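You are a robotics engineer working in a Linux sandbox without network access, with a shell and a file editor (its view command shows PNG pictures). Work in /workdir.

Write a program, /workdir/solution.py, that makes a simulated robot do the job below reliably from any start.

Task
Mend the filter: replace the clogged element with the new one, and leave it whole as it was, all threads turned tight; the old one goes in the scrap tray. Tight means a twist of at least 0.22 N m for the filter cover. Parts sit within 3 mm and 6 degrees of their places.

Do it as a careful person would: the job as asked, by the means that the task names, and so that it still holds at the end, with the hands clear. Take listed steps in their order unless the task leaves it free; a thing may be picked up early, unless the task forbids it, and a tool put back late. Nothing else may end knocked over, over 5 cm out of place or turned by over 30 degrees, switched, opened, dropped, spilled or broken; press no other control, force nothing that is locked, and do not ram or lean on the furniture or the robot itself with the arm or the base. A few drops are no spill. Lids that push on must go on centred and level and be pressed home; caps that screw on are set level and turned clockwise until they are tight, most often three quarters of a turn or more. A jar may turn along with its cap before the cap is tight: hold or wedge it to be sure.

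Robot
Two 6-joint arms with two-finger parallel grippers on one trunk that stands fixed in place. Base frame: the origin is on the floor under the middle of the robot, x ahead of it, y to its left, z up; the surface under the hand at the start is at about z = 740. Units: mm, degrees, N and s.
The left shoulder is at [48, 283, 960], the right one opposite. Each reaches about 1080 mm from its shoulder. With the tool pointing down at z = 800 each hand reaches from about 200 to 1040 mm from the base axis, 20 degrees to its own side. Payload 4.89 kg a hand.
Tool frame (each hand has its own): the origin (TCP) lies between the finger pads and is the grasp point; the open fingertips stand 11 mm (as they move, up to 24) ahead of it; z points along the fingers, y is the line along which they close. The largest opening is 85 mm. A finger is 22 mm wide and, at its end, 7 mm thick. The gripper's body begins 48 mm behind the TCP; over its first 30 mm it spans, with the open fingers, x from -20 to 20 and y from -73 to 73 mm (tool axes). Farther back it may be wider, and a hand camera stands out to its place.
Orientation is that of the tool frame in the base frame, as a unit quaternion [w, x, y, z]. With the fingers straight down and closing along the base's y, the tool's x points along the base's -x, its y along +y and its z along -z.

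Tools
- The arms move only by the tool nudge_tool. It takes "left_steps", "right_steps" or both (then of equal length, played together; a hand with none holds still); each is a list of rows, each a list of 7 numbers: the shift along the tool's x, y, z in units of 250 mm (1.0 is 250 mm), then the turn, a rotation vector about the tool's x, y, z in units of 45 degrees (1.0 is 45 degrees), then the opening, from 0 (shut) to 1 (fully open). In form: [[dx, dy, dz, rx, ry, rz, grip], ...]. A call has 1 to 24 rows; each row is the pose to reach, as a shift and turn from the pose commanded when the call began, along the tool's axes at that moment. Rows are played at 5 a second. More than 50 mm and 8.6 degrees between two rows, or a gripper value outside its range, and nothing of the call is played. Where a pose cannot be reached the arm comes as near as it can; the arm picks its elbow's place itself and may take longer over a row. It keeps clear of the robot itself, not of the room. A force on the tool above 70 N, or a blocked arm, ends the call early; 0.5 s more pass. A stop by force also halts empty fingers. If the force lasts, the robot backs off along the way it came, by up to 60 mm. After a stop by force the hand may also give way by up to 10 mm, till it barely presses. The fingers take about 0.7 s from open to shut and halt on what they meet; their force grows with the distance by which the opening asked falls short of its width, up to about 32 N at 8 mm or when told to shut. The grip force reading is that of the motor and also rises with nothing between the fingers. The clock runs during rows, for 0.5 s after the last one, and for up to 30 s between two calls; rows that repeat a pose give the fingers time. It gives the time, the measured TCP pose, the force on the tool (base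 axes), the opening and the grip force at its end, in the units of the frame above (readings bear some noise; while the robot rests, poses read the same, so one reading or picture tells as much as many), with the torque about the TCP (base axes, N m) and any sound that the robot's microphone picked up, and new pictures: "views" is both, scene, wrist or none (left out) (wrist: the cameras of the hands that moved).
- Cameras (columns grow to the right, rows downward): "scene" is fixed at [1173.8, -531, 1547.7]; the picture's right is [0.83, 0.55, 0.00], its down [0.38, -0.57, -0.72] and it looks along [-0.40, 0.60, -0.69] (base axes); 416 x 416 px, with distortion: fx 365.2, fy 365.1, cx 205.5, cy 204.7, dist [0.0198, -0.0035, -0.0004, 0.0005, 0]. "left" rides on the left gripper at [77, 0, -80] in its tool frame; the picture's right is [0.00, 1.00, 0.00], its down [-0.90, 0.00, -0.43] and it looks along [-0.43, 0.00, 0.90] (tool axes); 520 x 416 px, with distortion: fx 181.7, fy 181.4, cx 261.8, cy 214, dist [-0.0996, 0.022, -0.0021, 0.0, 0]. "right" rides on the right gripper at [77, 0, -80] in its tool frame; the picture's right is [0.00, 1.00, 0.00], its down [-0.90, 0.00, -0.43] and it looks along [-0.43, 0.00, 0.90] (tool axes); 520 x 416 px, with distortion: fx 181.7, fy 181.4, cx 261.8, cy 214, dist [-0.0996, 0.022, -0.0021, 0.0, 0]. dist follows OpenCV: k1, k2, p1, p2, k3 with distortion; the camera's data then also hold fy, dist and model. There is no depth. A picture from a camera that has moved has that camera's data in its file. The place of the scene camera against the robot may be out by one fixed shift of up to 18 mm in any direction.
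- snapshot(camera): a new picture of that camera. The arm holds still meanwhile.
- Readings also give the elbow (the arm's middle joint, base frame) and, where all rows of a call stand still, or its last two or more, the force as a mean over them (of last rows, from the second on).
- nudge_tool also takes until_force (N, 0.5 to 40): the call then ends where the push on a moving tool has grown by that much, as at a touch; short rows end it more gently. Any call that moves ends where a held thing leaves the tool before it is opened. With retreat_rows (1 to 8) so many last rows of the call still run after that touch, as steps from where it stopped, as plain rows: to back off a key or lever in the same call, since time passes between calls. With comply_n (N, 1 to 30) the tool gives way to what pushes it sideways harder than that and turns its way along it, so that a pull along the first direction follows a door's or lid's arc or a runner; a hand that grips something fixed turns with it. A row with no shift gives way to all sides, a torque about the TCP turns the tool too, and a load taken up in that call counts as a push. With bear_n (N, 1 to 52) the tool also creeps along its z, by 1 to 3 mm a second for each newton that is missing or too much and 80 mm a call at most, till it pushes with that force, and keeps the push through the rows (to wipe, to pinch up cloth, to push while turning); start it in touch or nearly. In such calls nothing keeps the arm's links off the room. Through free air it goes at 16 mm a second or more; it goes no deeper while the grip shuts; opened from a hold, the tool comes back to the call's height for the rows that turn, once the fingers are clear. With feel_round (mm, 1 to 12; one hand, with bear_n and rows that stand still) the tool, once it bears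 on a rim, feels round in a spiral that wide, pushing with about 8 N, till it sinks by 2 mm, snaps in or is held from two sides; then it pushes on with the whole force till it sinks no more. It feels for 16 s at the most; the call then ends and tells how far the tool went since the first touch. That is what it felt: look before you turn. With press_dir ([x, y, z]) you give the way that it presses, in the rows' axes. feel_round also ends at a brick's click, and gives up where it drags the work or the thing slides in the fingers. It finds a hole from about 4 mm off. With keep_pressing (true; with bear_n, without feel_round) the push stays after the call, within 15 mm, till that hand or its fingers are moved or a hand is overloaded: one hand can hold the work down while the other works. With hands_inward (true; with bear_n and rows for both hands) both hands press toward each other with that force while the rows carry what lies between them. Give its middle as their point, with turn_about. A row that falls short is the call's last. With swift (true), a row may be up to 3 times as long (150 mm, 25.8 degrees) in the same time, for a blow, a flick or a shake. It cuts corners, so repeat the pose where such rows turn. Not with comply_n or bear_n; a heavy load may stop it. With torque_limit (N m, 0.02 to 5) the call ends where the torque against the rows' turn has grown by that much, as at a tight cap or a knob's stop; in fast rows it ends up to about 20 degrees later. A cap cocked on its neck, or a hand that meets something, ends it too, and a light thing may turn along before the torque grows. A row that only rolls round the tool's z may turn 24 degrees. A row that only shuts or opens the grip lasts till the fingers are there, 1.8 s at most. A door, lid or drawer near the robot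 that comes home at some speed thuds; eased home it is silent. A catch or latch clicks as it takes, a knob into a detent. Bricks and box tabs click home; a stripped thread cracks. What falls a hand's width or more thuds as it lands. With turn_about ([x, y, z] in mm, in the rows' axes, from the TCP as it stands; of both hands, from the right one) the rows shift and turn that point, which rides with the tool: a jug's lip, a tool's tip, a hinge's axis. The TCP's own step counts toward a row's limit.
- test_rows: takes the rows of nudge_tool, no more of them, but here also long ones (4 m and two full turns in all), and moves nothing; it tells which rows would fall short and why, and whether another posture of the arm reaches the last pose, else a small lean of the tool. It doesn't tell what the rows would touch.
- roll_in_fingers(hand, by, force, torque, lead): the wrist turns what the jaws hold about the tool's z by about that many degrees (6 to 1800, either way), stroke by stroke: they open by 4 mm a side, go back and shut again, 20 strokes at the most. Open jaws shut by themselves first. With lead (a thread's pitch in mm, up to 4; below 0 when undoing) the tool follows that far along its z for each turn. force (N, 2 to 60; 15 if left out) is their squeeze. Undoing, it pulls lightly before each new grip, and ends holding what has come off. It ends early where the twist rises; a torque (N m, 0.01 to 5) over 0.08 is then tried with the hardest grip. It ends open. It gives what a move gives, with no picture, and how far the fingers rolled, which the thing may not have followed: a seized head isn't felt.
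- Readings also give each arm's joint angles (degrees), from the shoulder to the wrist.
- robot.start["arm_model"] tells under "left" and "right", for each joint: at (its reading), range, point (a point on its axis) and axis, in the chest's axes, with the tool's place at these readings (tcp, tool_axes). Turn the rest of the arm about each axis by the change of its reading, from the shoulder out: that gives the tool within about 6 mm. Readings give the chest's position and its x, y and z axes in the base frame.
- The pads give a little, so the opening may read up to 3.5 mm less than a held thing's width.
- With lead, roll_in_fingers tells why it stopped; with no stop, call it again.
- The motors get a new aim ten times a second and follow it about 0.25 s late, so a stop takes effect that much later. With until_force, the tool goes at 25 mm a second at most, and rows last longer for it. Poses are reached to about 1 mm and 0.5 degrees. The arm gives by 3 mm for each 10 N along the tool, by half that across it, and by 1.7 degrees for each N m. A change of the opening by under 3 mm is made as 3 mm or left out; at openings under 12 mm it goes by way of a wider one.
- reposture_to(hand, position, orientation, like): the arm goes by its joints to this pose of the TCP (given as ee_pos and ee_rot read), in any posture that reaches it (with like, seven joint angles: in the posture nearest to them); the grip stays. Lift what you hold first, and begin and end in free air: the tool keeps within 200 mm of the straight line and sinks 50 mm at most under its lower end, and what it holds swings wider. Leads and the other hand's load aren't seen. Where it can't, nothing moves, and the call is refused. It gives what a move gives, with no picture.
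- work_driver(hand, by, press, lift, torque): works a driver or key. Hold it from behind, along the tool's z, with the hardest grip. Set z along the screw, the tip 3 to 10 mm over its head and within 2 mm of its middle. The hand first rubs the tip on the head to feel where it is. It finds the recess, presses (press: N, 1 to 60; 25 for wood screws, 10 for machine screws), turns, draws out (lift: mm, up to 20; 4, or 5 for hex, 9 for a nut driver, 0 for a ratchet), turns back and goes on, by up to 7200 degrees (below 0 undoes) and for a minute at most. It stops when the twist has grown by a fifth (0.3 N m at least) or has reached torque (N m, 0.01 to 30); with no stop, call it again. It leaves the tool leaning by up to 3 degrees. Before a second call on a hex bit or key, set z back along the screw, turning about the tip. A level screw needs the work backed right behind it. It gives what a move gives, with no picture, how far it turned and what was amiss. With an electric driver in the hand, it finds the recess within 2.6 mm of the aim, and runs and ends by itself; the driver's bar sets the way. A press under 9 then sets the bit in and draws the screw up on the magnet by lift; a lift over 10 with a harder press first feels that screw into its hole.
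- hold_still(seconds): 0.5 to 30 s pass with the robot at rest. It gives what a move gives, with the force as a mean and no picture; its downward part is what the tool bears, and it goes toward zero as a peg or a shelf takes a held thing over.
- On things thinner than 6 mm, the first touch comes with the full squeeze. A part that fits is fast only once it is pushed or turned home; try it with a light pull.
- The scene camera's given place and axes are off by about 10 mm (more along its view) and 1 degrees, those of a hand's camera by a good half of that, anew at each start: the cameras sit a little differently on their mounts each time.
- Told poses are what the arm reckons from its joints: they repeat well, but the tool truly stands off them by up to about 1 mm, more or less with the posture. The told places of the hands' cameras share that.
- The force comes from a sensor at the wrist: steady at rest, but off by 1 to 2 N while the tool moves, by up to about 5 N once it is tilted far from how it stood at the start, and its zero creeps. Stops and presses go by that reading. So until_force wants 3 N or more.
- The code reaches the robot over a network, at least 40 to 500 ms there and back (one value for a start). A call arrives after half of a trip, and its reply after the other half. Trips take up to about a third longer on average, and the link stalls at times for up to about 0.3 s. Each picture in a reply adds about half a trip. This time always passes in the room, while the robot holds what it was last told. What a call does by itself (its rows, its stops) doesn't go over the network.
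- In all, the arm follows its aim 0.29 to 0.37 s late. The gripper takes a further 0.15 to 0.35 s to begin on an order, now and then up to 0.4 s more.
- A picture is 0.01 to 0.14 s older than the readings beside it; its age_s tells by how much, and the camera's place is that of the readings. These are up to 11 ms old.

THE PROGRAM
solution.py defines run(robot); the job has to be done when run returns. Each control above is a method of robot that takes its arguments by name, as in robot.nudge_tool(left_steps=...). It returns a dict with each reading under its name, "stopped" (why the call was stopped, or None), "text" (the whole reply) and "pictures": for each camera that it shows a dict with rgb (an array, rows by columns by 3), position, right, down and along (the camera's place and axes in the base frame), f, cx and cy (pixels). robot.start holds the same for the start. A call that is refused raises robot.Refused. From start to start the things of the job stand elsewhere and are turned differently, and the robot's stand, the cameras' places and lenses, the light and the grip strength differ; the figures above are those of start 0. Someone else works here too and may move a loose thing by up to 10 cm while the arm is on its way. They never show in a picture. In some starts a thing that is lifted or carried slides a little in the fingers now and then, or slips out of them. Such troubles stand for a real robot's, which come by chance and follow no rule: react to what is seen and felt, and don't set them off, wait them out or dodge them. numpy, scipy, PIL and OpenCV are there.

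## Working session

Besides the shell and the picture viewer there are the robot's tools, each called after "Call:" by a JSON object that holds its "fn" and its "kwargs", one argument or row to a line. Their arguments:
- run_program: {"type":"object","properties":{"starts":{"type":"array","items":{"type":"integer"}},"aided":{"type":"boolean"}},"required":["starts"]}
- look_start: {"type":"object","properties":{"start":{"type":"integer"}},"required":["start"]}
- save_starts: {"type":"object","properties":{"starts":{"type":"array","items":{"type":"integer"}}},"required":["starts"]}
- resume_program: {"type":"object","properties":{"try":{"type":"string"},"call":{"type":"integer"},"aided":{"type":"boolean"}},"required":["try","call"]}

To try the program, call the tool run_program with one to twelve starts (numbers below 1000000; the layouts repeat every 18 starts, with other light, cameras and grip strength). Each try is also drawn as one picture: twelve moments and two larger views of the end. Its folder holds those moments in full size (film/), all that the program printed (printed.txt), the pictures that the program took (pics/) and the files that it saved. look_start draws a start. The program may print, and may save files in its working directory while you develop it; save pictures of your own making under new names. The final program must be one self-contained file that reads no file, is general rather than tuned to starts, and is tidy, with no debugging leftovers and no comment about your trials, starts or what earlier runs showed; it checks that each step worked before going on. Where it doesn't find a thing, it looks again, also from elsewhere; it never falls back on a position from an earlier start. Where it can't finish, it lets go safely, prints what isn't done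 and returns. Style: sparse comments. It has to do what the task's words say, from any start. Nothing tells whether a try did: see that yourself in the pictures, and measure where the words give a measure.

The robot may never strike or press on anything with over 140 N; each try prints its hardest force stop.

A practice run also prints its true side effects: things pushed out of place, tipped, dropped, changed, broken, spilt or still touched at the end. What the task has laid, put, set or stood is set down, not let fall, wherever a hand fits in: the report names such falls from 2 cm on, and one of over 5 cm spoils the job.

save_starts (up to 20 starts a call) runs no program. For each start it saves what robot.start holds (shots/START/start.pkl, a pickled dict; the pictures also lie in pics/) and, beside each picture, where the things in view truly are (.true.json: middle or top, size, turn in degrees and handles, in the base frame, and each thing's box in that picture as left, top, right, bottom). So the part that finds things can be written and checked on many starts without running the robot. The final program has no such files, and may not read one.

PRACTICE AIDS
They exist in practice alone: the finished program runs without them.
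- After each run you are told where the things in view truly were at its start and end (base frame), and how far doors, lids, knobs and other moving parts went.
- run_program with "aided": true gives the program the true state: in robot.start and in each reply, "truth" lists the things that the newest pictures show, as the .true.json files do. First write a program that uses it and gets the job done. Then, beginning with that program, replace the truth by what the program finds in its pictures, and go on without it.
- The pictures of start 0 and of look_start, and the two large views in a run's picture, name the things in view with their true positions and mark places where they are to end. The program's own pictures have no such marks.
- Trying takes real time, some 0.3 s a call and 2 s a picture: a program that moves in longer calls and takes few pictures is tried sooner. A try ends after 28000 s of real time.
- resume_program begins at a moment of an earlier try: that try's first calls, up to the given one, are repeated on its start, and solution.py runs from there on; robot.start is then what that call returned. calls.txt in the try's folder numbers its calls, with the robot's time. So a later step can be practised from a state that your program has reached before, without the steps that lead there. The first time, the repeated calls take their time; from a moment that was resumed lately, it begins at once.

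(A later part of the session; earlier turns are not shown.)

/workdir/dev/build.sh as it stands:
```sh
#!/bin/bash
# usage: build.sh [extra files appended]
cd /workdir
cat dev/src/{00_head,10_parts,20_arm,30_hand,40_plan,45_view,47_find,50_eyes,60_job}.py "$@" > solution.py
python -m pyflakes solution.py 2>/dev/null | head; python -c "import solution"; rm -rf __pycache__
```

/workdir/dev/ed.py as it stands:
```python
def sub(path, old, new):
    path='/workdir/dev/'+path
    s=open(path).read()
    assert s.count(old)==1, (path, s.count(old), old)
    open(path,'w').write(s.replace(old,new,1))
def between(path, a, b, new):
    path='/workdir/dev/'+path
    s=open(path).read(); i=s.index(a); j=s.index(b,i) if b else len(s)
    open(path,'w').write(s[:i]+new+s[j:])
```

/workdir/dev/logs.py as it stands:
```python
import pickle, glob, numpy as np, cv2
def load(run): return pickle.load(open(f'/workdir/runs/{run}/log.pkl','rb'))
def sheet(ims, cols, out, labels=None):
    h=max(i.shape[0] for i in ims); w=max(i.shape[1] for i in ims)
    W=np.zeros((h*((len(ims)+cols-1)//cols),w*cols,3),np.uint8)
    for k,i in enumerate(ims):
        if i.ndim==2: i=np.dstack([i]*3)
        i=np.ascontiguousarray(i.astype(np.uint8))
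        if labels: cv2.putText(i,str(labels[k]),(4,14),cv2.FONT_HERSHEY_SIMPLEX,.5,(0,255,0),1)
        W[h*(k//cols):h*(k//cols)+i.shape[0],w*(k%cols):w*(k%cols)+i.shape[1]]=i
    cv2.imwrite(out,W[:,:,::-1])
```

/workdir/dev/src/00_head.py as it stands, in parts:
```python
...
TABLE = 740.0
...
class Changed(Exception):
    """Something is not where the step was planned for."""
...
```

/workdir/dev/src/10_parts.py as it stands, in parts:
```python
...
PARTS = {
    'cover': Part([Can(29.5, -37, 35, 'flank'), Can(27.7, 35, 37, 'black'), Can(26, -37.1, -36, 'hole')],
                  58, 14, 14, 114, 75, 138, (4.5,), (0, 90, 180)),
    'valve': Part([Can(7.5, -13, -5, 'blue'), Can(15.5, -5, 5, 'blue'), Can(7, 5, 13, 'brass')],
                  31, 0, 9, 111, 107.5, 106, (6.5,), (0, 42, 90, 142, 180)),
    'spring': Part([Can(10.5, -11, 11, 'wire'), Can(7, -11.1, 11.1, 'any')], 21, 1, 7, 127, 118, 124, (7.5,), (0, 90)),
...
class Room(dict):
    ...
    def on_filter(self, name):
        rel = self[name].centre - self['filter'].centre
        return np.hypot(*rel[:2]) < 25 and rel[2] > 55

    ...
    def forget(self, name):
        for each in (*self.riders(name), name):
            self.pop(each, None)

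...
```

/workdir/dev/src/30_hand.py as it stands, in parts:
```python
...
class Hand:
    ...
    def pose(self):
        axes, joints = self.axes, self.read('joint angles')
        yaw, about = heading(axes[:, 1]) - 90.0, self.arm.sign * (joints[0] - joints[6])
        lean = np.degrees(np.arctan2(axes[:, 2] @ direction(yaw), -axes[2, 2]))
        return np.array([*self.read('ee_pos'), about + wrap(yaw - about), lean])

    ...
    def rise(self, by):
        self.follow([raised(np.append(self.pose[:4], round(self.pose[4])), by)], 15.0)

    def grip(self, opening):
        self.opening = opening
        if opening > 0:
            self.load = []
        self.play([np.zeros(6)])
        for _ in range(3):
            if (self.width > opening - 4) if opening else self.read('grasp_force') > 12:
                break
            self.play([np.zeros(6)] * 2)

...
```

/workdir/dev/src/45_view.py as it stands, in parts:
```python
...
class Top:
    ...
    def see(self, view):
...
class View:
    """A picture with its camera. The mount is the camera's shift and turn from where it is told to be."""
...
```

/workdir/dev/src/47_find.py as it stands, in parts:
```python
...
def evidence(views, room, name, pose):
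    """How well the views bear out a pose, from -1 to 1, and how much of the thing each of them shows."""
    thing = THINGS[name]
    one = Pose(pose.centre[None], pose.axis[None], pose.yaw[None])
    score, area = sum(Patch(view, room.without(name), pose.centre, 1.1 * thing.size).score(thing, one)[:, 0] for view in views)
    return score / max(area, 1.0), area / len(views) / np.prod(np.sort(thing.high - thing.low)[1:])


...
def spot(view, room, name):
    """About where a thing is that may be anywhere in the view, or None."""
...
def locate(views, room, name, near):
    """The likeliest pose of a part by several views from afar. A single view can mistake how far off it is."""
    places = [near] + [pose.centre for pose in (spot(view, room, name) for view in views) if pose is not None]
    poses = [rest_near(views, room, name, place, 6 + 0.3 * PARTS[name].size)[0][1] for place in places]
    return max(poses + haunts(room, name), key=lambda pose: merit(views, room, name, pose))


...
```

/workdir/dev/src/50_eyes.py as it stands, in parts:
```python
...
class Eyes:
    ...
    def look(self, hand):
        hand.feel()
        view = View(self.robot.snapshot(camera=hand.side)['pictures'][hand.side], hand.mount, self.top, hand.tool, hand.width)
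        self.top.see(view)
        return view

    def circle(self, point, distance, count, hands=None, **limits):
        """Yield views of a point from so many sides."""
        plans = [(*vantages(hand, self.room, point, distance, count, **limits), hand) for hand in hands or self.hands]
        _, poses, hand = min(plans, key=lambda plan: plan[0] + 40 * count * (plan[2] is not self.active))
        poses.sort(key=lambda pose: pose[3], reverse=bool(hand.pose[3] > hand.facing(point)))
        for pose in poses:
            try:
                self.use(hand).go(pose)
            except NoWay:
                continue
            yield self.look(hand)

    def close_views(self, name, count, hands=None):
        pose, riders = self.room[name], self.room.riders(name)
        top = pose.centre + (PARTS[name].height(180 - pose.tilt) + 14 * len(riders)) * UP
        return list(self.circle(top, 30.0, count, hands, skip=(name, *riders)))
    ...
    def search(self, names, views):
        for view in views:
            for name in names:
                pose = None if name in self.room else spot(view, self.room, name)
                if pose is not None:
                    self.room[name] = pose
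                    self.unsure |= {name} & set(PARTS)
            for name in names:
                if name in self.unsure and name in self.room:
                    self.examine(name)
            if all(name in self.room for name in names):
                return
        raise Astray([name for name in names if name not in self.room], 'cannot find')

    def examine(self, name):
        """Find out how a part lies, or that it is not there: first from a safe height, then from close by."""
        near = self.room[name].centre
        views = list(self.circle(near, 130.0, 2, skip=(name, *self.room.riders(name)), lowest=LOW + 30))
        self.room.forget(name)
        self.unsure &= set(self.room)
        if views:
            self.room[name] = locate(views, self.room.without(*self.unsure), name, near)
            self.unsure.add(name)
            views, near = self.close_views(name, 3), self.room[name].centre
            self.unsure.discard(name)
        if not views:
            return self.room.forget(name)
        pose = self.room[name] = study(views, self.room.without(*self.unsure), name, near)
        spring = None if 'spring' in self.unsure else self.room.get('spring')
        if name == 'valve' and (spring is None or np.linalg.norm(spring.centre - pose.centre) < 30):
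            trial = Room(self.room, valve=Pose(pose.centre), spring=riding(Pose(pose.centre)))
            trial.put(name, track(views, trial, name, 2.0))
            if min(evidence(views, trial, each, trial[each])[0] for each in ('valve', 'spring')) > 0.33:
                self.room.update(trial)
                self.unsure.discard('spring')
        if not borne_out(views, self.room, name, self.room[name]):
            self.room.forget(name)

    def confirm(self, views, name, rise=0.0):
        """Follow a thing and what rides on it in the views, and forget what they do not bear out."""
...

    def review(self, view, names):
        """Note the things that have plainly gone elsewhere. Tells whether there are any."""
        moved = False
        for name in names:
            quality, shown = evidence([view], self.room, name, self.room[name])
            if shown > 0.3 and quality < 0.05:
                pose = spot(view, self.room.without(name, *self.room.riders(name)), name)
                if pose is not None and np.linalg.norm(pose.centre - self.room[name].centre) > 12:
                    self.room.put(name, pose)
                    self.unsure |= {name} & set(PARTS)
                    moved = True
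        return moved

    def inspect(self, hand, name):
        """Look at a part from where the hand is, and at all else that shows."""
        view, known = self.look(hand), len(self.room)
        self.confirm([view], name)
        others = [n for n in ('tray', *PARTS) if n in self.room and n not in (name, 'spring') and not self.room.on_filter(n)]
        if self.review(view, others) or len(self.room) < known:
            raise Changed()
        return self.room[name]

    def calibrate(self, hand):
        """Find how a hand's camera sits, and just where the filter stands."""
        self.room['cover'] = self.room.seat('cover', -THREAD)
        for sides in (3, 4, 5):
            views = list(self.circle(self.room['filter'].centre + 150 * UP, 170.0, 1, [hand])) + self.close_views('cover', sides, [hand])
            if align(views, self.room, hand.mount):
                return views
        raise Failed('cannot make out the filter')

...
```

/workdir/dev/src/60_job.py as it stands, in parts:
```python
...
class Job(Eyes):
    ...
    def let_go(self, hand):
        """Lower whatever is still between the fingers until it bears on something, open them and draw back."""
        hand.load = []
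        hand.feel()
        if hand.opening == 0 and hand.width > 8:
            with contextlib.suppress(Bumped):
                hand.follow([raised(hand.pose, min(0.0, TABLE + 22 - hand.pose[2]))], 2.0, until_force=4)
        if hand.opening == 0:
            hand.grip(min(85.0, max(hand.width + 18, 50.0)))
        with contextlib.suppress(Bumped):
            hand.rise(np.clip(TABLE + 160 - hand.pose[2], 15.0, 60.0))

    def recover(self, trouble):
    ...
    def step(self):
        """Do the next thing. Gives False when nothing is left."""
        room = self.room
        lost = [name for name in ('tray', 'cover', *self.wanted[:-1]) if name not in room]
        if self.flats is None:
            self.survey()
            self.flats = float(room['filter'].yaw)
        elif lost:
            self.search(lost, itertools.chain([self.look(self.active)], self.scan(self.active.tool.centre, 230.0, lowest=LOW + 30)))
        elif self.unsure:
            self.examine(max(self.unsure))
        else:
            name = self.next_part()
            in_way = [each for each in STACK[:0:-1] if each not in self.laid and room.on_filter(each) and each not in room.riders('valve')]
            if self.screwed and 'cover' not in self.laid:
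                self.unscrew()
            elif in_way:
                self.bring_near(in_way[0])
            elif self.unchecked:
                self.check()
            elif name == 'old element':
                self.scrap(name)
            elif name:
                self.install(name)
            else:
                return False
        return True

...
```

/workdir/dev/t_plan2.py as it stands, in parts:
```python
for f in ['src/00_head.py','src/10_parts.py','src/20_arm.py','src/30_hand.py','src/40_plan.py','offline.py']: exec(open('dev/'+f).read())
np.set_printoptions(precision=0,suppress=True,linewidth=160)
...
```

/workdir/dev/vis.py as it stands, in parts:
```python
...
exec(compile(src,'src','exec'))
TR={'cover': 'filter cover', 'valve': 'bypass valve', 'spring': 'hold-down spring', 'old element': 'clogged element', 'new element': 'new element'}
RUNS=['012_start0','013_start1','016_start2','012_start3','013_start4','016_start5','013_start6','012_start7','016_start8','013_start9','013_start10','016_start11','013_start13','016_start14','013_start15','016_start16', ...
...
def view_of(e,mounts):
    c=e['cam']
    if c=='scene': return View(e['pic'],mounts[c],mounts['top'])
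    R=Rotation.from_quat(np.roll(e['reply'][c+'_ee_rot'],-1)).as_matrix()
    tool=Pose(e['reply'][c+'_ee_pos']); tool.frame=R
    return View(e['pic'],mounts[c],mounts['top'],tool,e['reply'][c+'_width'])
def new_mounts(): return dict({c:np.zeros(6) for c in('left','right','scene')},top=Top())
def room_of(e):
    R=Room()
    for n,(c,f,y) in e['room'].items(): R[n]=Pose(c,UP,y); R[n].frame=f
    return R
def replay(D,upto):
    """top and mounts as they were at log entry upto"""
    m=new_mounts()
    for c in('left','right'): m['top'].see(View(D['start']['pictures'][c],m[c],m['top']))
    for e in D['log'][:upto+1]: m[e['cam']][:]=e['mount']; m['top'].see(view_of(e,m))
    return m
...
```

```bash
cd /workdir; awk '/!!/{on=1} on{print}' runs/039_start125/trace.txt | grep -v 'grip_cover\|turn_cover\|sink : True' | cut -c1-170 | head -150; grep -n "install\|take" runs/039_start125/trace.txt | head -8
```

```text
  551   !! Dropped  [934.7 277.5 903.2 -11.1  -0. ]
  551 recover 
  551   let_go 
  556 look #34 left [934.9 277.4 918.  -11.3  -0.1]
  556 search ['valve', 'spring']
  556   spot valve: [758.3 307.  754.6] t142 h-150 off [1.3 2.  0.6] true t143 0.94 0.51
  556   spot spring: [763.2 227.  750.5] t90 h-144 off [-1.8  1.  -0.5] true t180 0.75 0.90
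  556   examine valve
  563     look #35 left [ 757.7  307.4  944.6 -117.9    0. ]
  569     look #36 left [758.2 306.9 945.    1.4  -0.3]
  569     spot valve: [756. 306. 753.] t180 off [-1.  1. -1.] true t143 0.95 0.81
  569     spot valve: [756.1 305.8 753. ] t180 off [-0.9  0.8 -1. ] true t143 0.83 0.84
  577     look #37 left [757.  305.4 855.5 -88.1   0. ]
  582     look #38 left [770.1 305.5 819.8   1.1 -14.8]
  590     look #39 left [755.7 305.8 821.3 151.9  -0.1]
  590     valve: [756.1 305.9 754.6] t142 h-172 off [-0.9  0.9  0.6] true t143 | spring: [763.2 227.  750.5] t90 h-144 off [-1.8  1.  -0.5] true t180
  590   examine spring
  600     look #40 left [763.9 227.  940.5  -4.7  -0.2]
  605     look #41 left [ 763.5  227.2  940.5 -124.7    0.1]
  605     spot spring: [1055.7  289.2  750.5] t90 h-96 off [290.7  63.2  -0.5] true t180 0.95 1.05
  605     spot spring: [764.1 226.8 750.5] t90 h52 off [-0.9  0.8 -0.5] true t180 0.66 1.12
  619     !! Bumped the left hand met something [980.  272.6 835.7 -26.1  13.2]
  619 recover the left hand met something
  619   let_go 
  623 look #42 left [979.9 272.6 894.4 -26.2  12.7]
  623 search ['spring']
  623   spot spring none 
  628   look #43 left [920.  273.6 961.8  -0.6  15.1]
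  628   spot spring none 
  634   look #44 left [950.9 324.2 962.5 119.4 -14.8]
  634   spot spring: [761.5 226.5 750.5] t90 h107 off [-3.5  0.5 -0.5] true t180 0.95 0.85
  634   examine spring
  640     look #45 left [761.  227.2 941.2  -5.2   0. ]
  646     look #46 left [ 761.7  226.9  940.6 -124.5   -0.1]
  646     spot spring: [1070.2  291.5  751.1] t0 off [305.2  65.5   0.1] true t180 0.87 0.95
  646     spot spring: [764.2 226.9 750.5] t90 h-139 off [-0.8  0.9 -0.5] true t180 0.71 1.13
  660     !! Bumped the left hand met something [994.3 282.7 835.8 -45.7  25.8]
  660 recover the left hand met something
  660   let_go 
  664 look #47 left [994.1 282.4 896.  -45.9  25.7]
  664 search ['spring']
  664   spot spring none 
  672   look #48 left [ 943.   253.2  962.2 -150.2  -15. ]
  672   spot spring: [761.2 228.  750.5] t90 h-89 off [-3.8  2.  -0.5] true t180 0.91 0.96
  672   examine spring
  676     look #49 left [ 761.1  227.5  940.5 -124.5   -0.1]
  681     look #50 left [761.6 227.9 940.6  -4.7  -0.1]
  681     spot spring: [763.9 226.9 750.5] t90 h-128 off [-1.1  0.9 -0.5] true t180 0.62 1.14
  681     spot spring: [1071.9  290.8  751.1] t0 off [306.9  64.8   0.1] true t180 0.86 1.05
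  694     !! Bumped the left hand met something [984.3 281.9 836.5 -21.6  23.1]
  694 recover the left hand met something
  694   let_go 
  698 look #51 left [984.3 281.9 895.7 -21.6  22.8]
  698 search ['spring']
  698   spot spring none 
  703   look #52 left [925.1 282.5 962.4  -0.   15.1]
  703   spot spring none 
  709   look #53 left [954.7 333.  962.9 119.4 -14.6]
  709   spot spring: [760.  226.4 750.5] t90 h96 off [-5.   0.4 -0.5] true t180 0.94 0.87
  709   examine spring
  715     look #54 left [760.3 226.1 940.3  -4.8   0. ]
  721     look #55 left [ 760.1  226.4  940.4 -124.9   -0.2]
  721     spot spring: [1091.8  294.6  751.1] t0 off [326.8  68.6   0.1] true t180 0.88 0.80
  721     spot spring: [764.3 227.  750.5] t90 h55 off [-0.7  1.  -0.5] true t180 0.68 1.16
  736     !! Bumped the left hand met something [1024.8  299.5  833.4  -41.7   26.3]
  736 recover the left hand met something
  736   let_go 
  740 look #56 left [1024.7  299.2  892.6  -41.6   26.1]
  740 search ['spring']
  740   spot spring none 
  746   look #57 left [964.8 298.2 962.5   0.8  14.9]
  746   spot spring none 
  753   look #58 left [972.7 327.8 962.1 150.8 -14.9]
  753   spot spring none 
  759   look #59 left [784.9 299.  970.3   1.3   0.2]
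  759   spot spring: [763.7 226.4 750.5] t90 h-132 off [-1.3  0.4 -0.5] true t180 0.77 0.98
  759   examine spring
  762     look #60 left [763.8 226.9 940.1  -4.9  -0.1]
  768     look #61 left [ 763.8  226.4  940.9 -124.8    0.5]
  768     spot spring: [1090.8  295.1  750.5] t90 h-45 off [325.8  69.1  -0.5] true t180 0.94 0.80
  768     spot spring: [764.  226.7 750.5] t90 h-130 off [-1.   0.7 -0.5] true t180 0.71 1.13
  782     !! Bumped the left hand met something [1016.5  295.9  835.6  -44.4   25.9]
  782 recover the left hand met something
  782   let_go 
  786 look #62 left [1016.   295.8  894.7  -44.5   25.8]
  786 search ['spring']
  786   spot spring none 
  792   look #63 left [956.1 295.7 962.    0.5  15.1]
  792   spot spring none 
  799   look #64 left [964.9 325.2 962.2 150.7 -14.9]
  799   spot spring none 
  803   look #65 left [957.8 551.1 962.  164.7 -15.4]
  803   spot spring: [760.8 226.7 750.5] t90 h-40 off [-4.2  0.7 -0.5] true t180 0.98 0.69
  803   examine spring
  811     look #66 left [760.5 227.5 940.9  -4.8  -0. ]
  816     look #67 left [ 760.7  226.7  940.7 -124.7    0.1]
  816     spot spring: [1096.5  290.4  751.1] t0 off [331.5  64.4   0.1] true t180 0.84 0.99
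  816     spot spring: [763.9 226.9 750.5] t90 h42 off [-1.1  0.9 -0.5] true t180 0.69 1.13
  833     look #68 left [1060.2  313.7  840.8  -29.8   30. ]
  841     look #69 left [1009.4  238.3  944.6   30.5   30.2]
  850     !! Bumped the left hand met something [948.7 315.6 834.9  73.4   5.3]
  850 recover the left hand met something
  850   let_go 
  855 look #70 left [947.2 315.2 893.8  73.6   4.9]
  855 search ['spring']
  855   spot spring: [760.3 227.1 750.5] t90 h99 off [-4.7  1.1 -0.5] true t180 0.93 0.84
  855   examine spring
  865     look #71 left [760.  227.1 940.9  -5.2  -0. ]
  870     look #72 left [ 760.7  227.6  940.7 -124.5    0.1]
  870     spot spring: [764.5 226.  750.5] t90 h176 off [-0.5 -0.  -0.5] true t180 0.58 1.17
  870     spot spring: [763.4 226.3 750.5] t90 h45 off [-1.6  0.3 -0.5] true t180 0.68 1.14
  879     look #73 left [ 764.2  225.   815.6 -155.     0.1]
  888     look #74 left [771.5 225.1 790.1  -4.7 -14.8]
  894     look #75 left [769.1 212.1 814.  115.1  15. ]
  894     spring: [763.8 227.1 751.1] t0 off [-1.2  1.1  0.1] true t180
  894 check 
  906   look #76 left [869.2 110.8 901.9 -11.8  -0. ]
  911   look #77 left [ 869.3  110.9  901.8 -132.     0.3]
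  911     confirm new element: new element: [868.8 111.  806.5] t0 off [-1.2  1.   0.5] true t0 q 0.48 0.13
  911 check 
  930   look #78 right [ 855.  -139.3  855.5 -109.8   -0.1]
  936   look #79 right [ 854.6 -138.4  854.2   10.6   -0.1]
  936     confirm tray: tray: [ 860.3 -139.   740. ] t0 off [  0.3   1.  -16. ] true t0 q 0.96 0.81
  936     confirm old element: old element: [ 854.7 -138.8  784.1] t0 off [-0.3  0.2  0.1] true t0 q 0.47 0.80
  936 install valve
  936   bring_near valve
  936     take valve left pick [763.7 306.9 767.9   7.7 -30. ] place [839.2 342.7 767.9 -90.  -30. ] tilt 142 cost 373
  991       look #80 left [764.  306.5 808.4   7.5 -29.8]
  991         confirm valve: valve: [755.9 305.5 754.6] t142 h-172 off [-1.1  0.5  0.6] true t143 q 0.96 0.78
  998         look #81 left [763.6 306.4 768.2   7.5 -29.8]
  998         note_grip valve: held [-0.1  0.4 15.7] pitch 171.8 w 31.3 true [-1.3  0.4 15.6] t142
  999     set_down  left pick [763.7 306.9 767.9   7.7 -30. ] place [839.2 342.7 767.9 -90.  -30. ] tilt 142 cost 373
 1013 examine valve
 1016   look #82 left [ 839.9  350.   944.2 -115.2    0.1]
 1021   look #83 left [839.8 350.6 945.3   4.8   0.1]
 1021   spot valve: [838.7 350.3 753. ] t180 off [-0.3  0.3 -1. ] true t142 0.93 0.84
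 1021   spot valve: [838.6 350.4 753. ] t180 off [-0.4  0.4 -1. ] true t142 0.96 0.85
 1032   look #84 left [838.6 350.8 796.  124.5  -0. ]
 1038   look #85 left [838.1 350.4 796.    4.8   0.3]
 1043   look #86 left [ 838.3  350.8  795.8 -115.2   -0.1]
 1043   valve: [838.9 350.4 754.6] t142 h89 off [-0.1  0.4  0.6] true t142 | spring: [763.8 227.1 751.1] t0 off [-1.2  1.1  0.1] true t180
 1043 install valve
 1043   bring_near valve
 1043     take valve left pick [839.  363.5 765.6  89.3 -50. ] place [838.8 349.9 772.6  45.    2. ] tilt 90 cost 183
 1055       look #87 left [839.2 364.1 806.2  89.2 -49.9]
 1055         confirm valve: valve: [839.1 350.4 754.6] t142 h89 off [0.1 0.4 0.6] true t142 q 0.99 0.76
 1055       spot cover: [1001.3  301.6  777.1] t0 off [0.3 0.6 0.1] true t0 0.94 0.78
 1055       !! Changed  [839.2 364.1 806.2  89.2 -49.9]
 1055 examine cover
 1065   look #88 left [951.8 300.7 961.2   1.3  15.1]
45:  247   take cover left pick [869.2 110.4 873.3 -12.    0. ] place [899.2 260.4 796.4  -1.8   0. ] tilt 0.0 cost 97
54:  293   take valve left pick [869.2 110.4 871.1 -12.    0. ] place [929.2 380.4 773.1 -23.8   0. ] tilt 0.0 cost 152
63:  343   take old element right pick [863.5 109.3 849.1  10.3  20. ] place [ 848.1 -132.   827.2   10.9   20. ] tilt 0.0 cost 127
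76:  419 install new element
77:  419   take new element left pick [811.1 352.3 820.8  -9.9   0. ] place [869.2 110.4 846.8 -12.    0. ] tilt 0.0 cost 3
91:  514 install valve
92:  514   take valve left pick [929.5 380.5 773.1  -8.8   0. ] place [869.1 110.6 871.1 -12.    0. ] tilt 0.0 cost 3
222:  936 install valve
```

View /workdir/runs/039_start125/film.png

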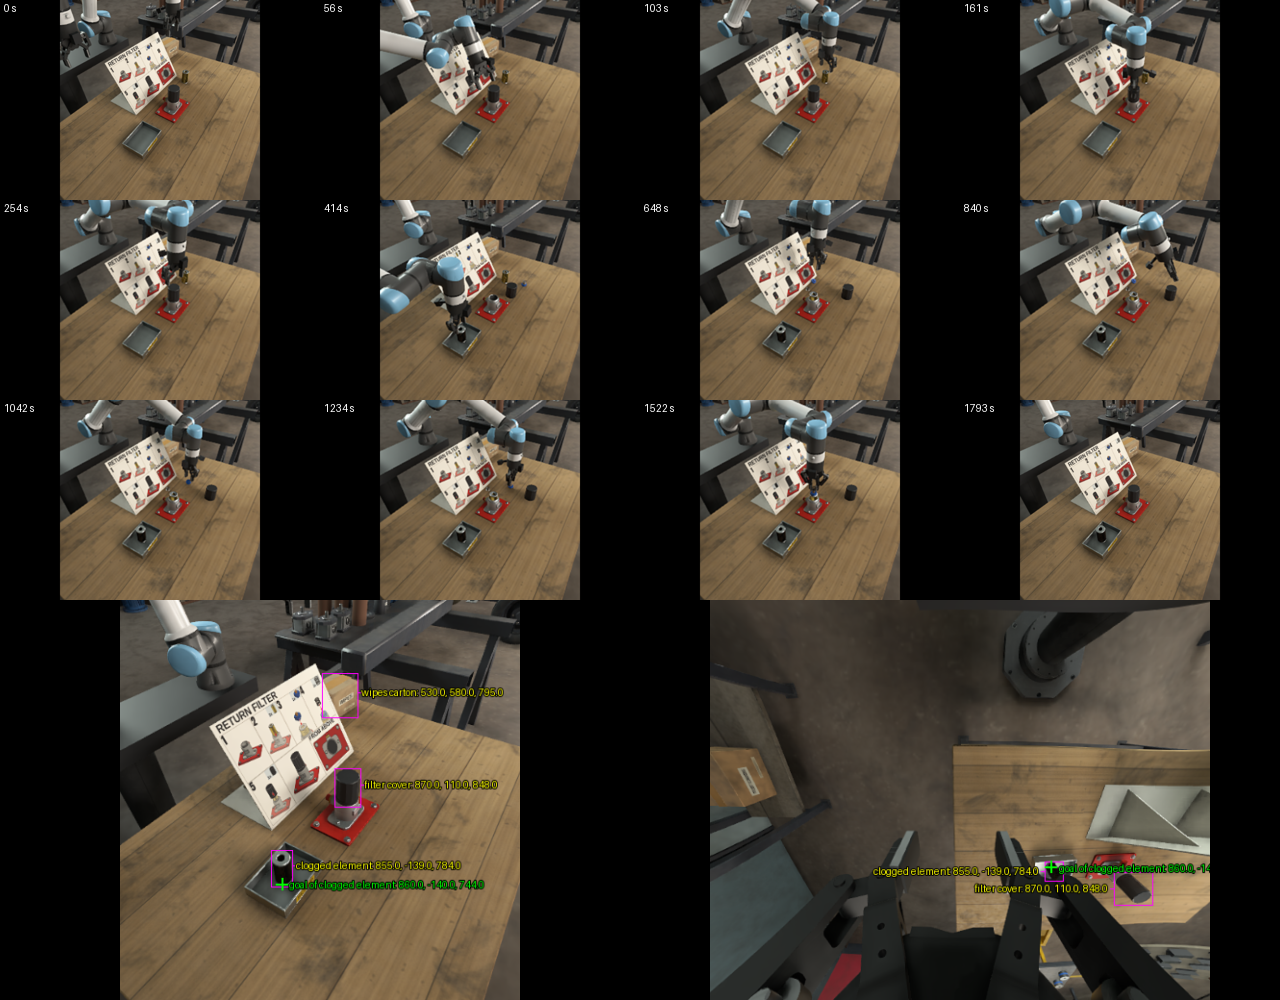

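```bash
cd /workdir/dev; cat > t_a.py <<'E'
from vis import *
D=load('039_start125')
for i,e in enumerate(D['log'][:90]):
    t=e['truth'].get('filter cover')
    if i<20: continue
    R=room_of(e)
    s=''
    if 'cover' in R and not R.on_filter('cover') and i<45:
        m=replay(D,i); v=view_of(e,m); s=np.array(evidence([v],R,'cover',R['cover']))
    print(i,round(e['t']),e['tag'][-40:],t and t['centre'],R['cover'].centre if 'cover' in R else None,s)
E
python t_a.py
```

```text
20 316 ar valve/take valve left/note_grip valve [901.0, 261.0, 777.0] [900.04 261.39 777.1 ] [0.83 0.82]
21 343 bring_near valve [901.0, 261.0, 777.0] [900.04 261.39 777.1 ] [0.89 0.68]
22 369 scrap old element/take old element right [901.0, 261.0, 777.0] [900.04 261.39 777.1 ] [0.82 0.98]
23 382  old element right/note_grip old element [901.0, 261.0, 777.0] [900.04 261.39 777.1 ] [0.88 0.92]
24 399 scrap old element [901.0, 261.0, 777.0] [900.04 261.39 777.1 ] [0.87 0.5 ]
25 413 check [901.0, 261.0, 777.0] [900.04 261.39 777.1 ] [0.85 0.07]
26 419 check [901.0, 261.0, 777.0] [900.04 261.39 777.1 ] [0. 0.]
27 440 nstall new element/take new element left [901.0, 261.0, 777.0] [900.04 261.39 777.1 ] [0.81 0.41]
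28 450 e new element left/note_grip new element [901.0, 261.0, 777.0] [900.04 261.39 777.1 ] [0. 0.]
29 466 tall new element/insert  left/check_grip [901.0, 261.0, 777.0] [900.04 261.39 777.1 ] [0.81 0.88]
30 508 check [901.0, 261.0, 777.0] [900.04 261.39 777.1 ] [0.83 0.83]
31 514 check [901.0, 261.0, 777.0] [900.04 261.39 777.1 ] [0.77 0.6 ]
32 530 install valve/take valve left [973.0, 294.0, 777.0] [900.04 261.39 777.1 ] [-0.96  0.82]
33 541 ll valve/take valve left/note_grip valve [973.0, 294.0, 777.0] [900.04 261.39 777.1 ] [-0.98  0.51]
34 556  [974.0, 294.0, 777.0] [900.04 261.39 777.1 ] [-1.    0.88]
35 563 search ['valve', 'spring']/examine valve [974.0, 294.0, 777.0] [900.04 261.39 777.1 ] [-0.99  0.88]
36 569 search ['valve', 'spring']/examine valve [974.0, 294.0, 777.0] [900.04 261.39 777.1 ] [-0.88  0.87]
37 577 search ['valve', 'spring']/examine valve [974.0, 294.0, 777.0] [900.04 261.39 777.1 ] [-1.    0.72]
38 582 search ['valve', 'spring']/examine valve [974.0, 294.0, 777.0] [900.04 261.39 777.1 ] [-0.77  0.22]
39 590 search ['valve', 'spring']/examine valve [974.0, 294.0, 777.0] [900.04 261.39 777.1 ] [-1.    0.14]
40 600 earch ['valve', 'spring']/examine spring [974.0, 294.0, 777.0] [900.04 261.39 777.1 ] [-0.93  0.86]
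41 605 earch ['valve', 'spring']/examine spring [974.0, 294.0, 777.0] [900.04 261.39 777.1 ] [-0.95  0.76]
42 623  [982.0, 298.0, 777.0] [900.04 261.39 777.1 ] [-0.98  0.79]
43 628 search ['spring'] [982.0, 298.0, 777.0] [900.04 261.39 777.1 ] [-1.    0.84]
44 634 search ['spring'] [982.0, 298.0, 777.0] [900.04 261.39 777.1 ] [-1.    0.86]
45 640 search ['spring']/examine spring [982.0, 298.0, 777.0] [900.04 261.39 777.1 ] 
46 646 search ['spring']/examine spring [982.0, 298.0, 777.0] [900.04 261.39 777.1 ] 
47 664  [982.0, 298.0, 777.0] [900.04 261.39 777.1 ] 
48 672 search ['spring'] [982.0, 298.0, 777.0] [900.04 261.39 777.1 ] 
49 676 search ['spring']/examine spring [982.0, 298.0, 777.0] [900.04 261.39 777.1 ] 
50 681 search ['spring']/examine spring [982.0, 298.0, 777.0] [900.04 261.39 777.1 ] 
51 698  [995.0, 301.0, 777.0] [900.04 261.39 777.1 ] 
52 703 search ['spring'] [995.0, 301.0, 777.0] [900.04 261.39 777.1 ] 
53 709 search ['spring'] [995.0, 301.0, 777.0] [900.04 261.39 777.1 ] 
54 715 search ['spring']/examine spring [995.0, 301.0, 777.0] [900.04 261.39 777.1 ] 
55 721 search ['spring']/examine spring [995.0, 301.0, 777.0] [900.04 261.39 777.1 ] 
56 740  [998.0, 301.0, 777.0] [900.04 261.39 777.1 ] 
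57 746 search ['spring'] [998.0, 301.0, 777.0] [900.04 261.39 777.1 ] 
58 753 search ['spring'] [998.0, 301.0, 777.0] [900.04 261.39 777.1 ] 
59 759 search ['spring'] [998.0, 301.0, 777.0] [900.04 261.39 777.1 ] 
60 762 search ['spring']/examine spring [998.0, 301.0, 777.0] [900.04 261.39 777.1 ] 
61 768 search ['spring']/examine spring [998.0, 301.0, 777.0] [900.04 261.39 777.1 ] 
62 786  [1000.0, 299.0, 777.0] [900.04 261.39 777.1 ] 
63 792 search ['spring'] [1000.0, 299.0, 777.0] [900.04 261.39 777.1 ] 
64 799 search ['spring'] [1000.0, 299.0, 777.0] [900.04 261.39 777.1 ] 
65 803 search ['spring'] [1000.0, 299.0, 777.0] [900.04 261.39 777.1 ] 
66 811 search ['spring']/examine spring [1000.0, 299.0, 777.0] [900.04 261.39 777.1 ] 
67 816 search ['spring']/examine spring [1000.0, 299.0, 777.0] [900.04 261.39 777.1 ] 
68 833 search ['spring']/examine spring [1000.0, 299.0, 777.0] [900.04 261.39 777.1 ] 
69 841 search ['spring']/examine spring [1000.0, 299.0, 777.0] [900.04 261.39 777.1 ] 
70 855  [1001.0, 301.0, 777.0] [900.04 261.39 777.1 ] 
71 865 search ['spring']/examine spring [1001.0, 301.0, 777.0] [900.04 261.39 777.1 ] 
72 870 search ['spring']/examine spring [1001.0, 301.0, 777.0] [900.04 261.39 777.1 ] 
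73 879 search ['spring']/examine spring [1001.0, 301.0, 777.0] [900.04 261.39 777.1 ] 
74 888 search ['spring']/examine spring [1001.0, 301.0, 777.0] [900.04 261.39 777.1 ] 
75 894 search ['spring']/examine spring [1001.0, 301.0, 777.0] [900.04 261.39 777.1 ] 
76 906 check [1001.0, 301.0, 777.0] [900.04 261.39 777.1 ] 
77 911 check [1001.0, 301.0, 777.0] [900.04 261.39 777.1 ] 
78 930 check [1001.0, 301.0, 777.0] [900.04 261.39 777.1 ] 
79 936 check [1001.0, 301.0, 777.0] [900.04 261.39 777.1 ] 
80 991 l valve/bring_near valve/take valve left [1001.0, 301.0, 777.0] [900.04 261.39 777.1 ] 
81 998 ar valve/take valve left/note_grip valve [1001.0, 301.0, 777.0] [900.04 261.39 777.1 ] 
82 1016 examine valve [1001.0, 301.0, 777.0] [900.04 261.39 777.1 ] 
83 1021 examine valve [1001.0, 301.0, 777.0] [900.04 261.39 777.1 ] 
84 1032 examine valve [1001.0, 301.0, 777.0] [900.04 261.39 777.1 ] 
85 1038 examine valve [1001.0, 301.0, 777.0] [900.04 261.39 777.1 ] 
86 1043 examine valve [1001.0, 301.0, 777.0] [900.04 261.39 777.1 ] 
87 1055 l valve/bring_near valve/take valve left [1001.0, 301.0, 777.0] [900.04 261.39 777.1 ] 
88 1065 examine cover [1001.0, 301.0, 777.0] [1001.31  301.6   777.1 ] 
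89 1072 examine cover [1001.0, 301.0, 777.0] [1001.31  301.6   777.1 ] 
```

```bash
cd /workdir/dev; cat > t_b.py <<'E'
from vis import *
import glob,os,sys
from multiprocessing import Pool
def one(run):
    D=load(run); out=[]
    m=new_mounts()
    for c in('left','right'): m['top'].see(View(D['start']['pictures'][c],m[c],m['top']))
    for i,e in enumerate(D['log']):
        m[e['cam']][:]=e['mount']; v=view_of(e,m); m['top'].see(v)
        if e['load'] or not np.any(e['mount']): continue
        R=room_of(e)
        for n in ('tray','cover','old element','new element','valve','spring'):
            if n not in R or R.on_filter(n): continue
            t=e['truth'].get(TR.get(n,'scrap tray'))
            q,s=evidence([v],R,n,R[n])
            d=np.linalg.norm((np.array(t.get('centre',t.get('top')))-R[n].centre)[:2]) if t else -1
            out.append((run,i,n,round(q,2),round(s,2),round(d),e['tag'][-30:]))
    return out
runs=sorted(os.path.basename(os.path.dirname(p)) for r in ('037','038','039') for p in glob.glob(f'/workdir/runs/{r}_*/log.pkl'))
with Pool(2) as P: res=sum(P.map(one,runs),[])
pickle.dump(res,open('/tmp/rev.pkl','wb'))
print(len(res))
for r in res:
    if r[4]>0.25 and r[3]<0.05 and r[0]!='039_start125': print(r)
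E
time python t_b.py
```

```text
4457
('037_start102', 41, 'old element', np.float64(-0.04), np.float64(0.7), 1, 'check')
('037_start102', 46, 'old element', np.float64(-0.03), np.float64(0.97), 10, " element']/examine old element")
('037_start102', 47, 'old element', np.float64(-0.92), np.float64(0.99), 10, " element']/examine old element")
('037_start103', 31, 'spring', np.float64(0.03), np.float64(0.4), 3, 'bring_near valve')
('037_start104', 27, 'old element', np.float64(-0.45), np.float64(0.75), 394, " element']/examine old element")
('037_start104', 28, 'old element', np.float64(-0.4), np.float64(0.73), 394, " element']/examine old element")
('037_start104', 29, 'old element', np.float64(-0.4), np.float64(0.53), 394, " element']/examine old element")
('037_start104', 33, 'old element', np.float64(-0.45), np.float64(0.78), 394, " element']/examine old element")
('037_start104', 34, 'old element', np.float64(-0.41), np.float64(0.74), 394, " element']/examine old element")
('037_start104', 35, 'old element', np.float64(-0.38), np.float64(0.53), 394, " element']/examine old element")
('037_start107', 18, 'cover', np.float64(0.01), np.float64(1.08), 24, 'examine cover')
('037_start107', 24, 'cover', np.float64(0.04), np.float64(1.07), 23, 'examine cover')
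('037_start107', 39, 'cover', np.float64(-0.18), np.float64(1.07), 31, 'examine cover')
('037_start107', 40, 'cover', np.float64(-0.06), np.float64(1.1), 31, 'examine cover')
('037_start107', 47, 'old element', np.float64(-0.44), np.float64(0.7), 159, " element']/examine old element")
('037_start107', 48, 'old element', np.float64(-0.42), np.float64(0.65), 159, " element']/examine old element")
('037_start107', 53, 'cover', np.float64(-0.25), np.float64(1.04), 34, 'examine cover')
('037_start107', 54, 'cover', np.float64(-0.21), np.float64(1.09), 34, 'examine cover')
('037_start107', 59, 'cover', np.float64(-0.01), np.float64(1.06), 25, 'examine cover')
('037_start107', 65, 'cover', np.float64(-0.16), np.float64(1.07), 31, 'examine cover')
('037_start107', 66, 'cover', np.float64(-0.02), np.float64(1.11), 31, 'examine cover')
('037_start107', 71, 'cover', np.float64(-0.15), np.float64(1.06), 31, 'examine cover')
('037_start107', 72, 'cover', np.float64(-0.01), np.float64(1.11), 31, 'examine cover')
('037_start107', 77, 'cover', np.float64(-0.14), np.float64(1.06), 30, 'examine cover')
('037_start107', 78, 'cover', np.float64(0.03), np.float64(1.1), 30, 'examine cover')
('037_start107', 83, 'cover', np.float64(-0.16), np.float64(1.07), 30, 'examine cover')
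('037_start107', 84, 'cover', np.float64(-0.11), np.float64(1.09), 30, 'examine cover')
('037_start107', 89, 'cover', np.float64(-0.26), np.float64(1.08), 34, 'examine cover')
('037_start107', 90, 'cover', np.float64(-0.13), np.float64(1.11), 34, 'examine cover')
('037_start107', 95, 'cover', np.float64(-0.24), np.float64(1.04), 33, 'examine cover')
('037_start107', 96, 'cover', np.float64(-0.19), np.float64(1.07), 33, 'examine cover')
('037_start107', 103, 'old element', np.float64(-0.44), np.float64(0.7), 158, " element']/examine old element")
('037_start107', 104, 'old element', np.float64(-0.42), np.float64(0.66), 158, " element']/examine old element")
('037_start110', 35, 'cover', np.float64(-1.0), np.float64(0.98), 69, 'install cover/take cover left')
('038_start103', 34, 'spring', np.float64(-0.07), np.float64(1.0), 8, 'examine valve')
('038_start112', 44, 'old element', np.float64(-0.07), np.float64(0.67), 1, 'check')
('038_start114', 61, 'old element', np.float64(0.01), np.float64(0.69), 0, 'check')
('038_start116', 41, 'old element', np.float64(0.04), np.float64(0.69), 1, 'check')
('039_start122', 18, 'cover', np.float64(-0.95), np.float64(1.06), 79, "search ['cover']/examine cover")
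('039_start123', 17, 'cover', np.float64(-0.9), np.float64(1.07), 71, "search ['cover']/examine cover")
('039_start123', 18, 'cover', np.float64(-0.32), np.float64(0.97), 71, "search ['cover']/examine cover")
real	0m54.140s
user	1m33.082s
sys	0m1.221s
```

```bash
cd /workdir/dev; python - <<'E'
from ed import *
sub('src/50_eyes.py', """        self.top.see(view)
        return view

    def circle(""", """        self.top.see(view)
        if not hand.load:
            self.review(view)
        return view

    def review(self, view):
        \"\"\"Break off the step if a loose thing has plainly left its place.\"\"\"
        known = len(self.room)
        for name in ('tray', *PARTS):
            if name in self.room and name not in self.unsure | {'spring'} and not self.room.on_filter(name):
                quality, shown = evidence([view], self.room, name, self.room[name])
                if quality < -0.2 and shown > 0.3:
                    self.room.forget(name)
        self.unsure &= set(self.room)
        if len(self.room) < known:
            raise Changed()

    def circle(""")
between('src/50_eyes.py', "    def review(self, view, names):", "    def calibrate(", '''    def inspect(self, hand, name):
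        """Look at a part from where the hand is."""
        known = len(self.room)
        self.confirm([self.look(hand)], name)
        if len(self.room) < known:
            raise Changed()
        return self.room[name]

''')
sub('src/50_eyes.py', """            for name in names:
                if name in self.unsure and name in self.room:
                    self.examine(name)
            if all(""", """            self.make_sure()
            if all(""")
sub('src/50_eyes.py', """    def examine(self, name):
""", """    def make_sure(self):
        while self.unsure:
            self.examine(max(sorted(self.unsure), key=lambda name: PARTS[name].size))

    def examine(self, name):
""")
sub('src/47_find.py', """    places = [near] + [pose.centre for pose in (spot(view, room, name) for view in views) if pose is not None]
""", """    spots = [pose.centre for pose in (spot(view, room, name) for view in views) if pose is not None]
    places = [near] + [place for place in spots if np.linalg.norm(place - near) < 160]
""")
sub('src/60_job.py', """            hand.grip(min(85.0, max(hand.width + 18, 50.0)))
        with contextlib.suppress(Bumped):
            hand.rise(np.clip(TABLE + 160 - hand.pose[2], 15.0, 60.0))
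""", """            hand.grip(min(85.0, max(hand.width + 18, 50.0)))
        hand.draw_back(15.0)
""")
sub('src/30_hand.py', """    def grip(self, opening):
""", """    def draw_back(self, least):
        with contextlib.suppress(Bumped):
            self.rise(np.clip(TABLE + 160 - self.pose[2], least, 60.0))

    def grip(self, opening):
""")
sub('src/60_job.py', """        elif lost:
            self.search(""", """        elif lost:
            self.active.draw_back(0.0)
            self.search(""")
sub('src/60_job.py', """            self.examine(max(self.unsure))
""", """            self.make_sure()
""")
sub('trace.py', """    self.top.see(view)
    return view
""", """    self.top.see(view)
    if not hand.load: self.review(view)
    return view
""")
E
grep -n "unsure" src/*.py
```

```text
src/50_eyes.py:17:        self.unsure = set()    # parts seen from afar only
src/50_eyes.py:41:            if name in self.room and name not in self.unsure | {'spring'} and not self.room.on_filter(name):
src/50_eyes.py:45:        self.unsure &= set(self.room)
src/50_eyes.py:79:                    self.unsure |= {name} & set(PARTS)
src/50_eyes.py:86:        while self.unsure:
src/50_eyes.py:87:            self.examine(max(sorted(self.unsure), key=lambda name: PARTS[name].size))
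src/50_eyes.py:94:        self.unsure &= set(self.room)
src/50_eyes.py:96:            self.room[name] = locate(views, self.room.without(*self.unsure), name, near)
src/50_eyes.py:97:            self.unsure.add(name)
src/50_eyes.py:99:            self.unsure.discard(name)
src/50_eyes.py:102:        pose = self.room[name] = study(views, self.room.without(*self.unsure), name, near)
src/50_eyes.py:103:        spring = None if 'spring' in self.unsure else self.room.get('spring')
src/50_eyes.py:109:                self.unsure.discard('spring')
src/60_job.py:68:            self.unsure |= {name} if shift > 9 else set()
src/60_job.py:141:            self.unsure.add(name)
src/60_job.py:153:        self.unsure.add(name)
src/60_job.py:336:                    return self.unsure.add(name)
src/60_job.py:353:        while self.unsure:
src/60_job.py:354:            self.room.forget(self.unsure.pop())
src/60_job.py:381:        elif self.unsure:
src/60_job.py:420:                self.unsure.discard('old element')
```

```bash
cd /workdir/dev; python - <<'E'
from ed import *
sub('src/50_eyes.py', """        while self.unsure:
            self.examine(max(sorted(self.unsure), key=lambda name: PARTS[name].size))
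""", """        for name in sorted(PARTS, key=lambda each: -PARTS[each].size):
            if name in self.unsure and name in self.room:
                self.examine(name)
        self.unsure.clear()
""")
sub('src/50_eyes.py', """                    self.room.forget(name)
        self.unsure &= set(self.room)
        if len(self.room) < known:
""", """                    self.room.forget(name)
        if len(self.room) < known:
""")
E
./build.sh dev/trace.py; sed -n 28,115p src/50_eyes.py
```

```text
    def look(self, hand):
        hand.feel()
        view = View(self.robot.snapshot(camera=hand.side)['pictures'][hand.side], hand.mount, self.top, hand.tool, hand.width)
        self.top.see(view)
        if not hand.load:
            self.review(view)
        return view

    def review(self, view):
        """Break off the step if a loose thing has plainly left its place."""
        known = len(self.room)
        for name in ('tray', *PARTS):
            if name in self.room and name not in self.unsure | {'spring'} and not self.room.on_filter(name):
                quality, shown = evidence([view], self.room, name, self.room[name])
                if quality < -0.2 and shown > 0.3:
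                    self.room.forget(name)
        if len(self.room) < known:
            raise Changed()

    def circle(self, point, distance, count, hands=None, **limits):
        """Yield views of a point from so many sides."""
        plans = [(*vantages(hand, self.room, point, distance, count, **limits), hand) for hand in hands or self.hands]
        _, poses, hand = min(plans, key=lambda plan: plan[0] + 40 * count * (plan[2] is not self.active))
        poses.sort(key=lambda pose: pose[3], reverse=bool(hand.pose[3] > hand.facing(point)))
        for pose in poses:
            try:
                self.use(hand).go(pose)
            except NoWay:
                continue
            yield self.look(hand)

    def close_views(self, name, count, hands=None):
        pose, riders = self.room[name], self.room.riders(name)
        top = pose.centre + (PARTS[name].height(180 - pose.tilt) + 14 * len(riders)) * UP
        return list(self.circle(top, 30.0, count, hands, skip=(name, *riders)))

    def scan(self, near, distance, **limits):
        """Yield views of the whole table, from one place outward."""
        points = np.array([at(near[:2] + offset, TABLE) for offset in itertools.product(np.arange(-720, 721, 240), repeat=2)])
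        points = points[self.top.holds(points, 30)]
        for point in points[np.argsort(np.linalg.norm(points - near, axis=1))]:
            yield from self.circle(point, distance, 2, **limits)

    def search(self, names, views):
        for view in views:
            for name in names:
                pose = None if name in self.room else spot(view, self.room, name)
                if pose is not None:
                    self.room[name] = pose
                    self.unsure |= {name} & set(PARTS)
            self.make_sure()
            if all(name in self.room for name in names):
                return
        raise Astray([name for name in names if name not in self.room], 'cannot find')

    def make_sure(self):
        for name in sorted(PARTS, key=lambda each: -PARTS[each].size):
            if name in self.unsure and name in self.room:
                self.examine(name)
        self.unsure.clear()

    def examine(self, name):
        """Find out how a part lies, or that it is not there: first from a safe height, then from close by."""
        near = self.room[name].centre
        views = list(self.circle(near, 130.0, 2, skip=(name, *self.room.riders(name)), lowest=LOW + 30))
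        self.room.forget(name)
        self.unsure &= set(self.room)
        if views:
            self.room[name] = locate(views, self.room.without(*self.unsure), name, near)
            self.unsure.add(name)
            views, near = self.close_views(name, 3), self.room[name].centre
            self.unsure.discard(name)
        if not views:
            return self.room.forget(name)
        pose = self.room[name] = study(views, self.room.without(*self.unsure), name, near)
        spring = None if 'spring' in self.unsure else self.room.get('spring')
        if name == 'valve' and (spring is None or np.linalg.norm(spring.centre - pose.centre) < 30):
            trial = Room(self.room, valve=Pose(pose.centre), spring=riding(Pose(pose.centre)))
            trial.put(name, track(views, trial, name, 2.0))
            if min(evidence(views, trial, each, trial[each])[0] for each in ('valve', 'spring')) > 0.33:
                self.room.update(trial)
                self.unsure.discard('spring')
        if not borne_out(views, self.room, name, self.room[name]):
            self.room.forget(name)

    def confirm(self, views, name, rise=0.0):
        """Follow a thing and what rides on it in the views, and forget what they do not bear out."""
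```

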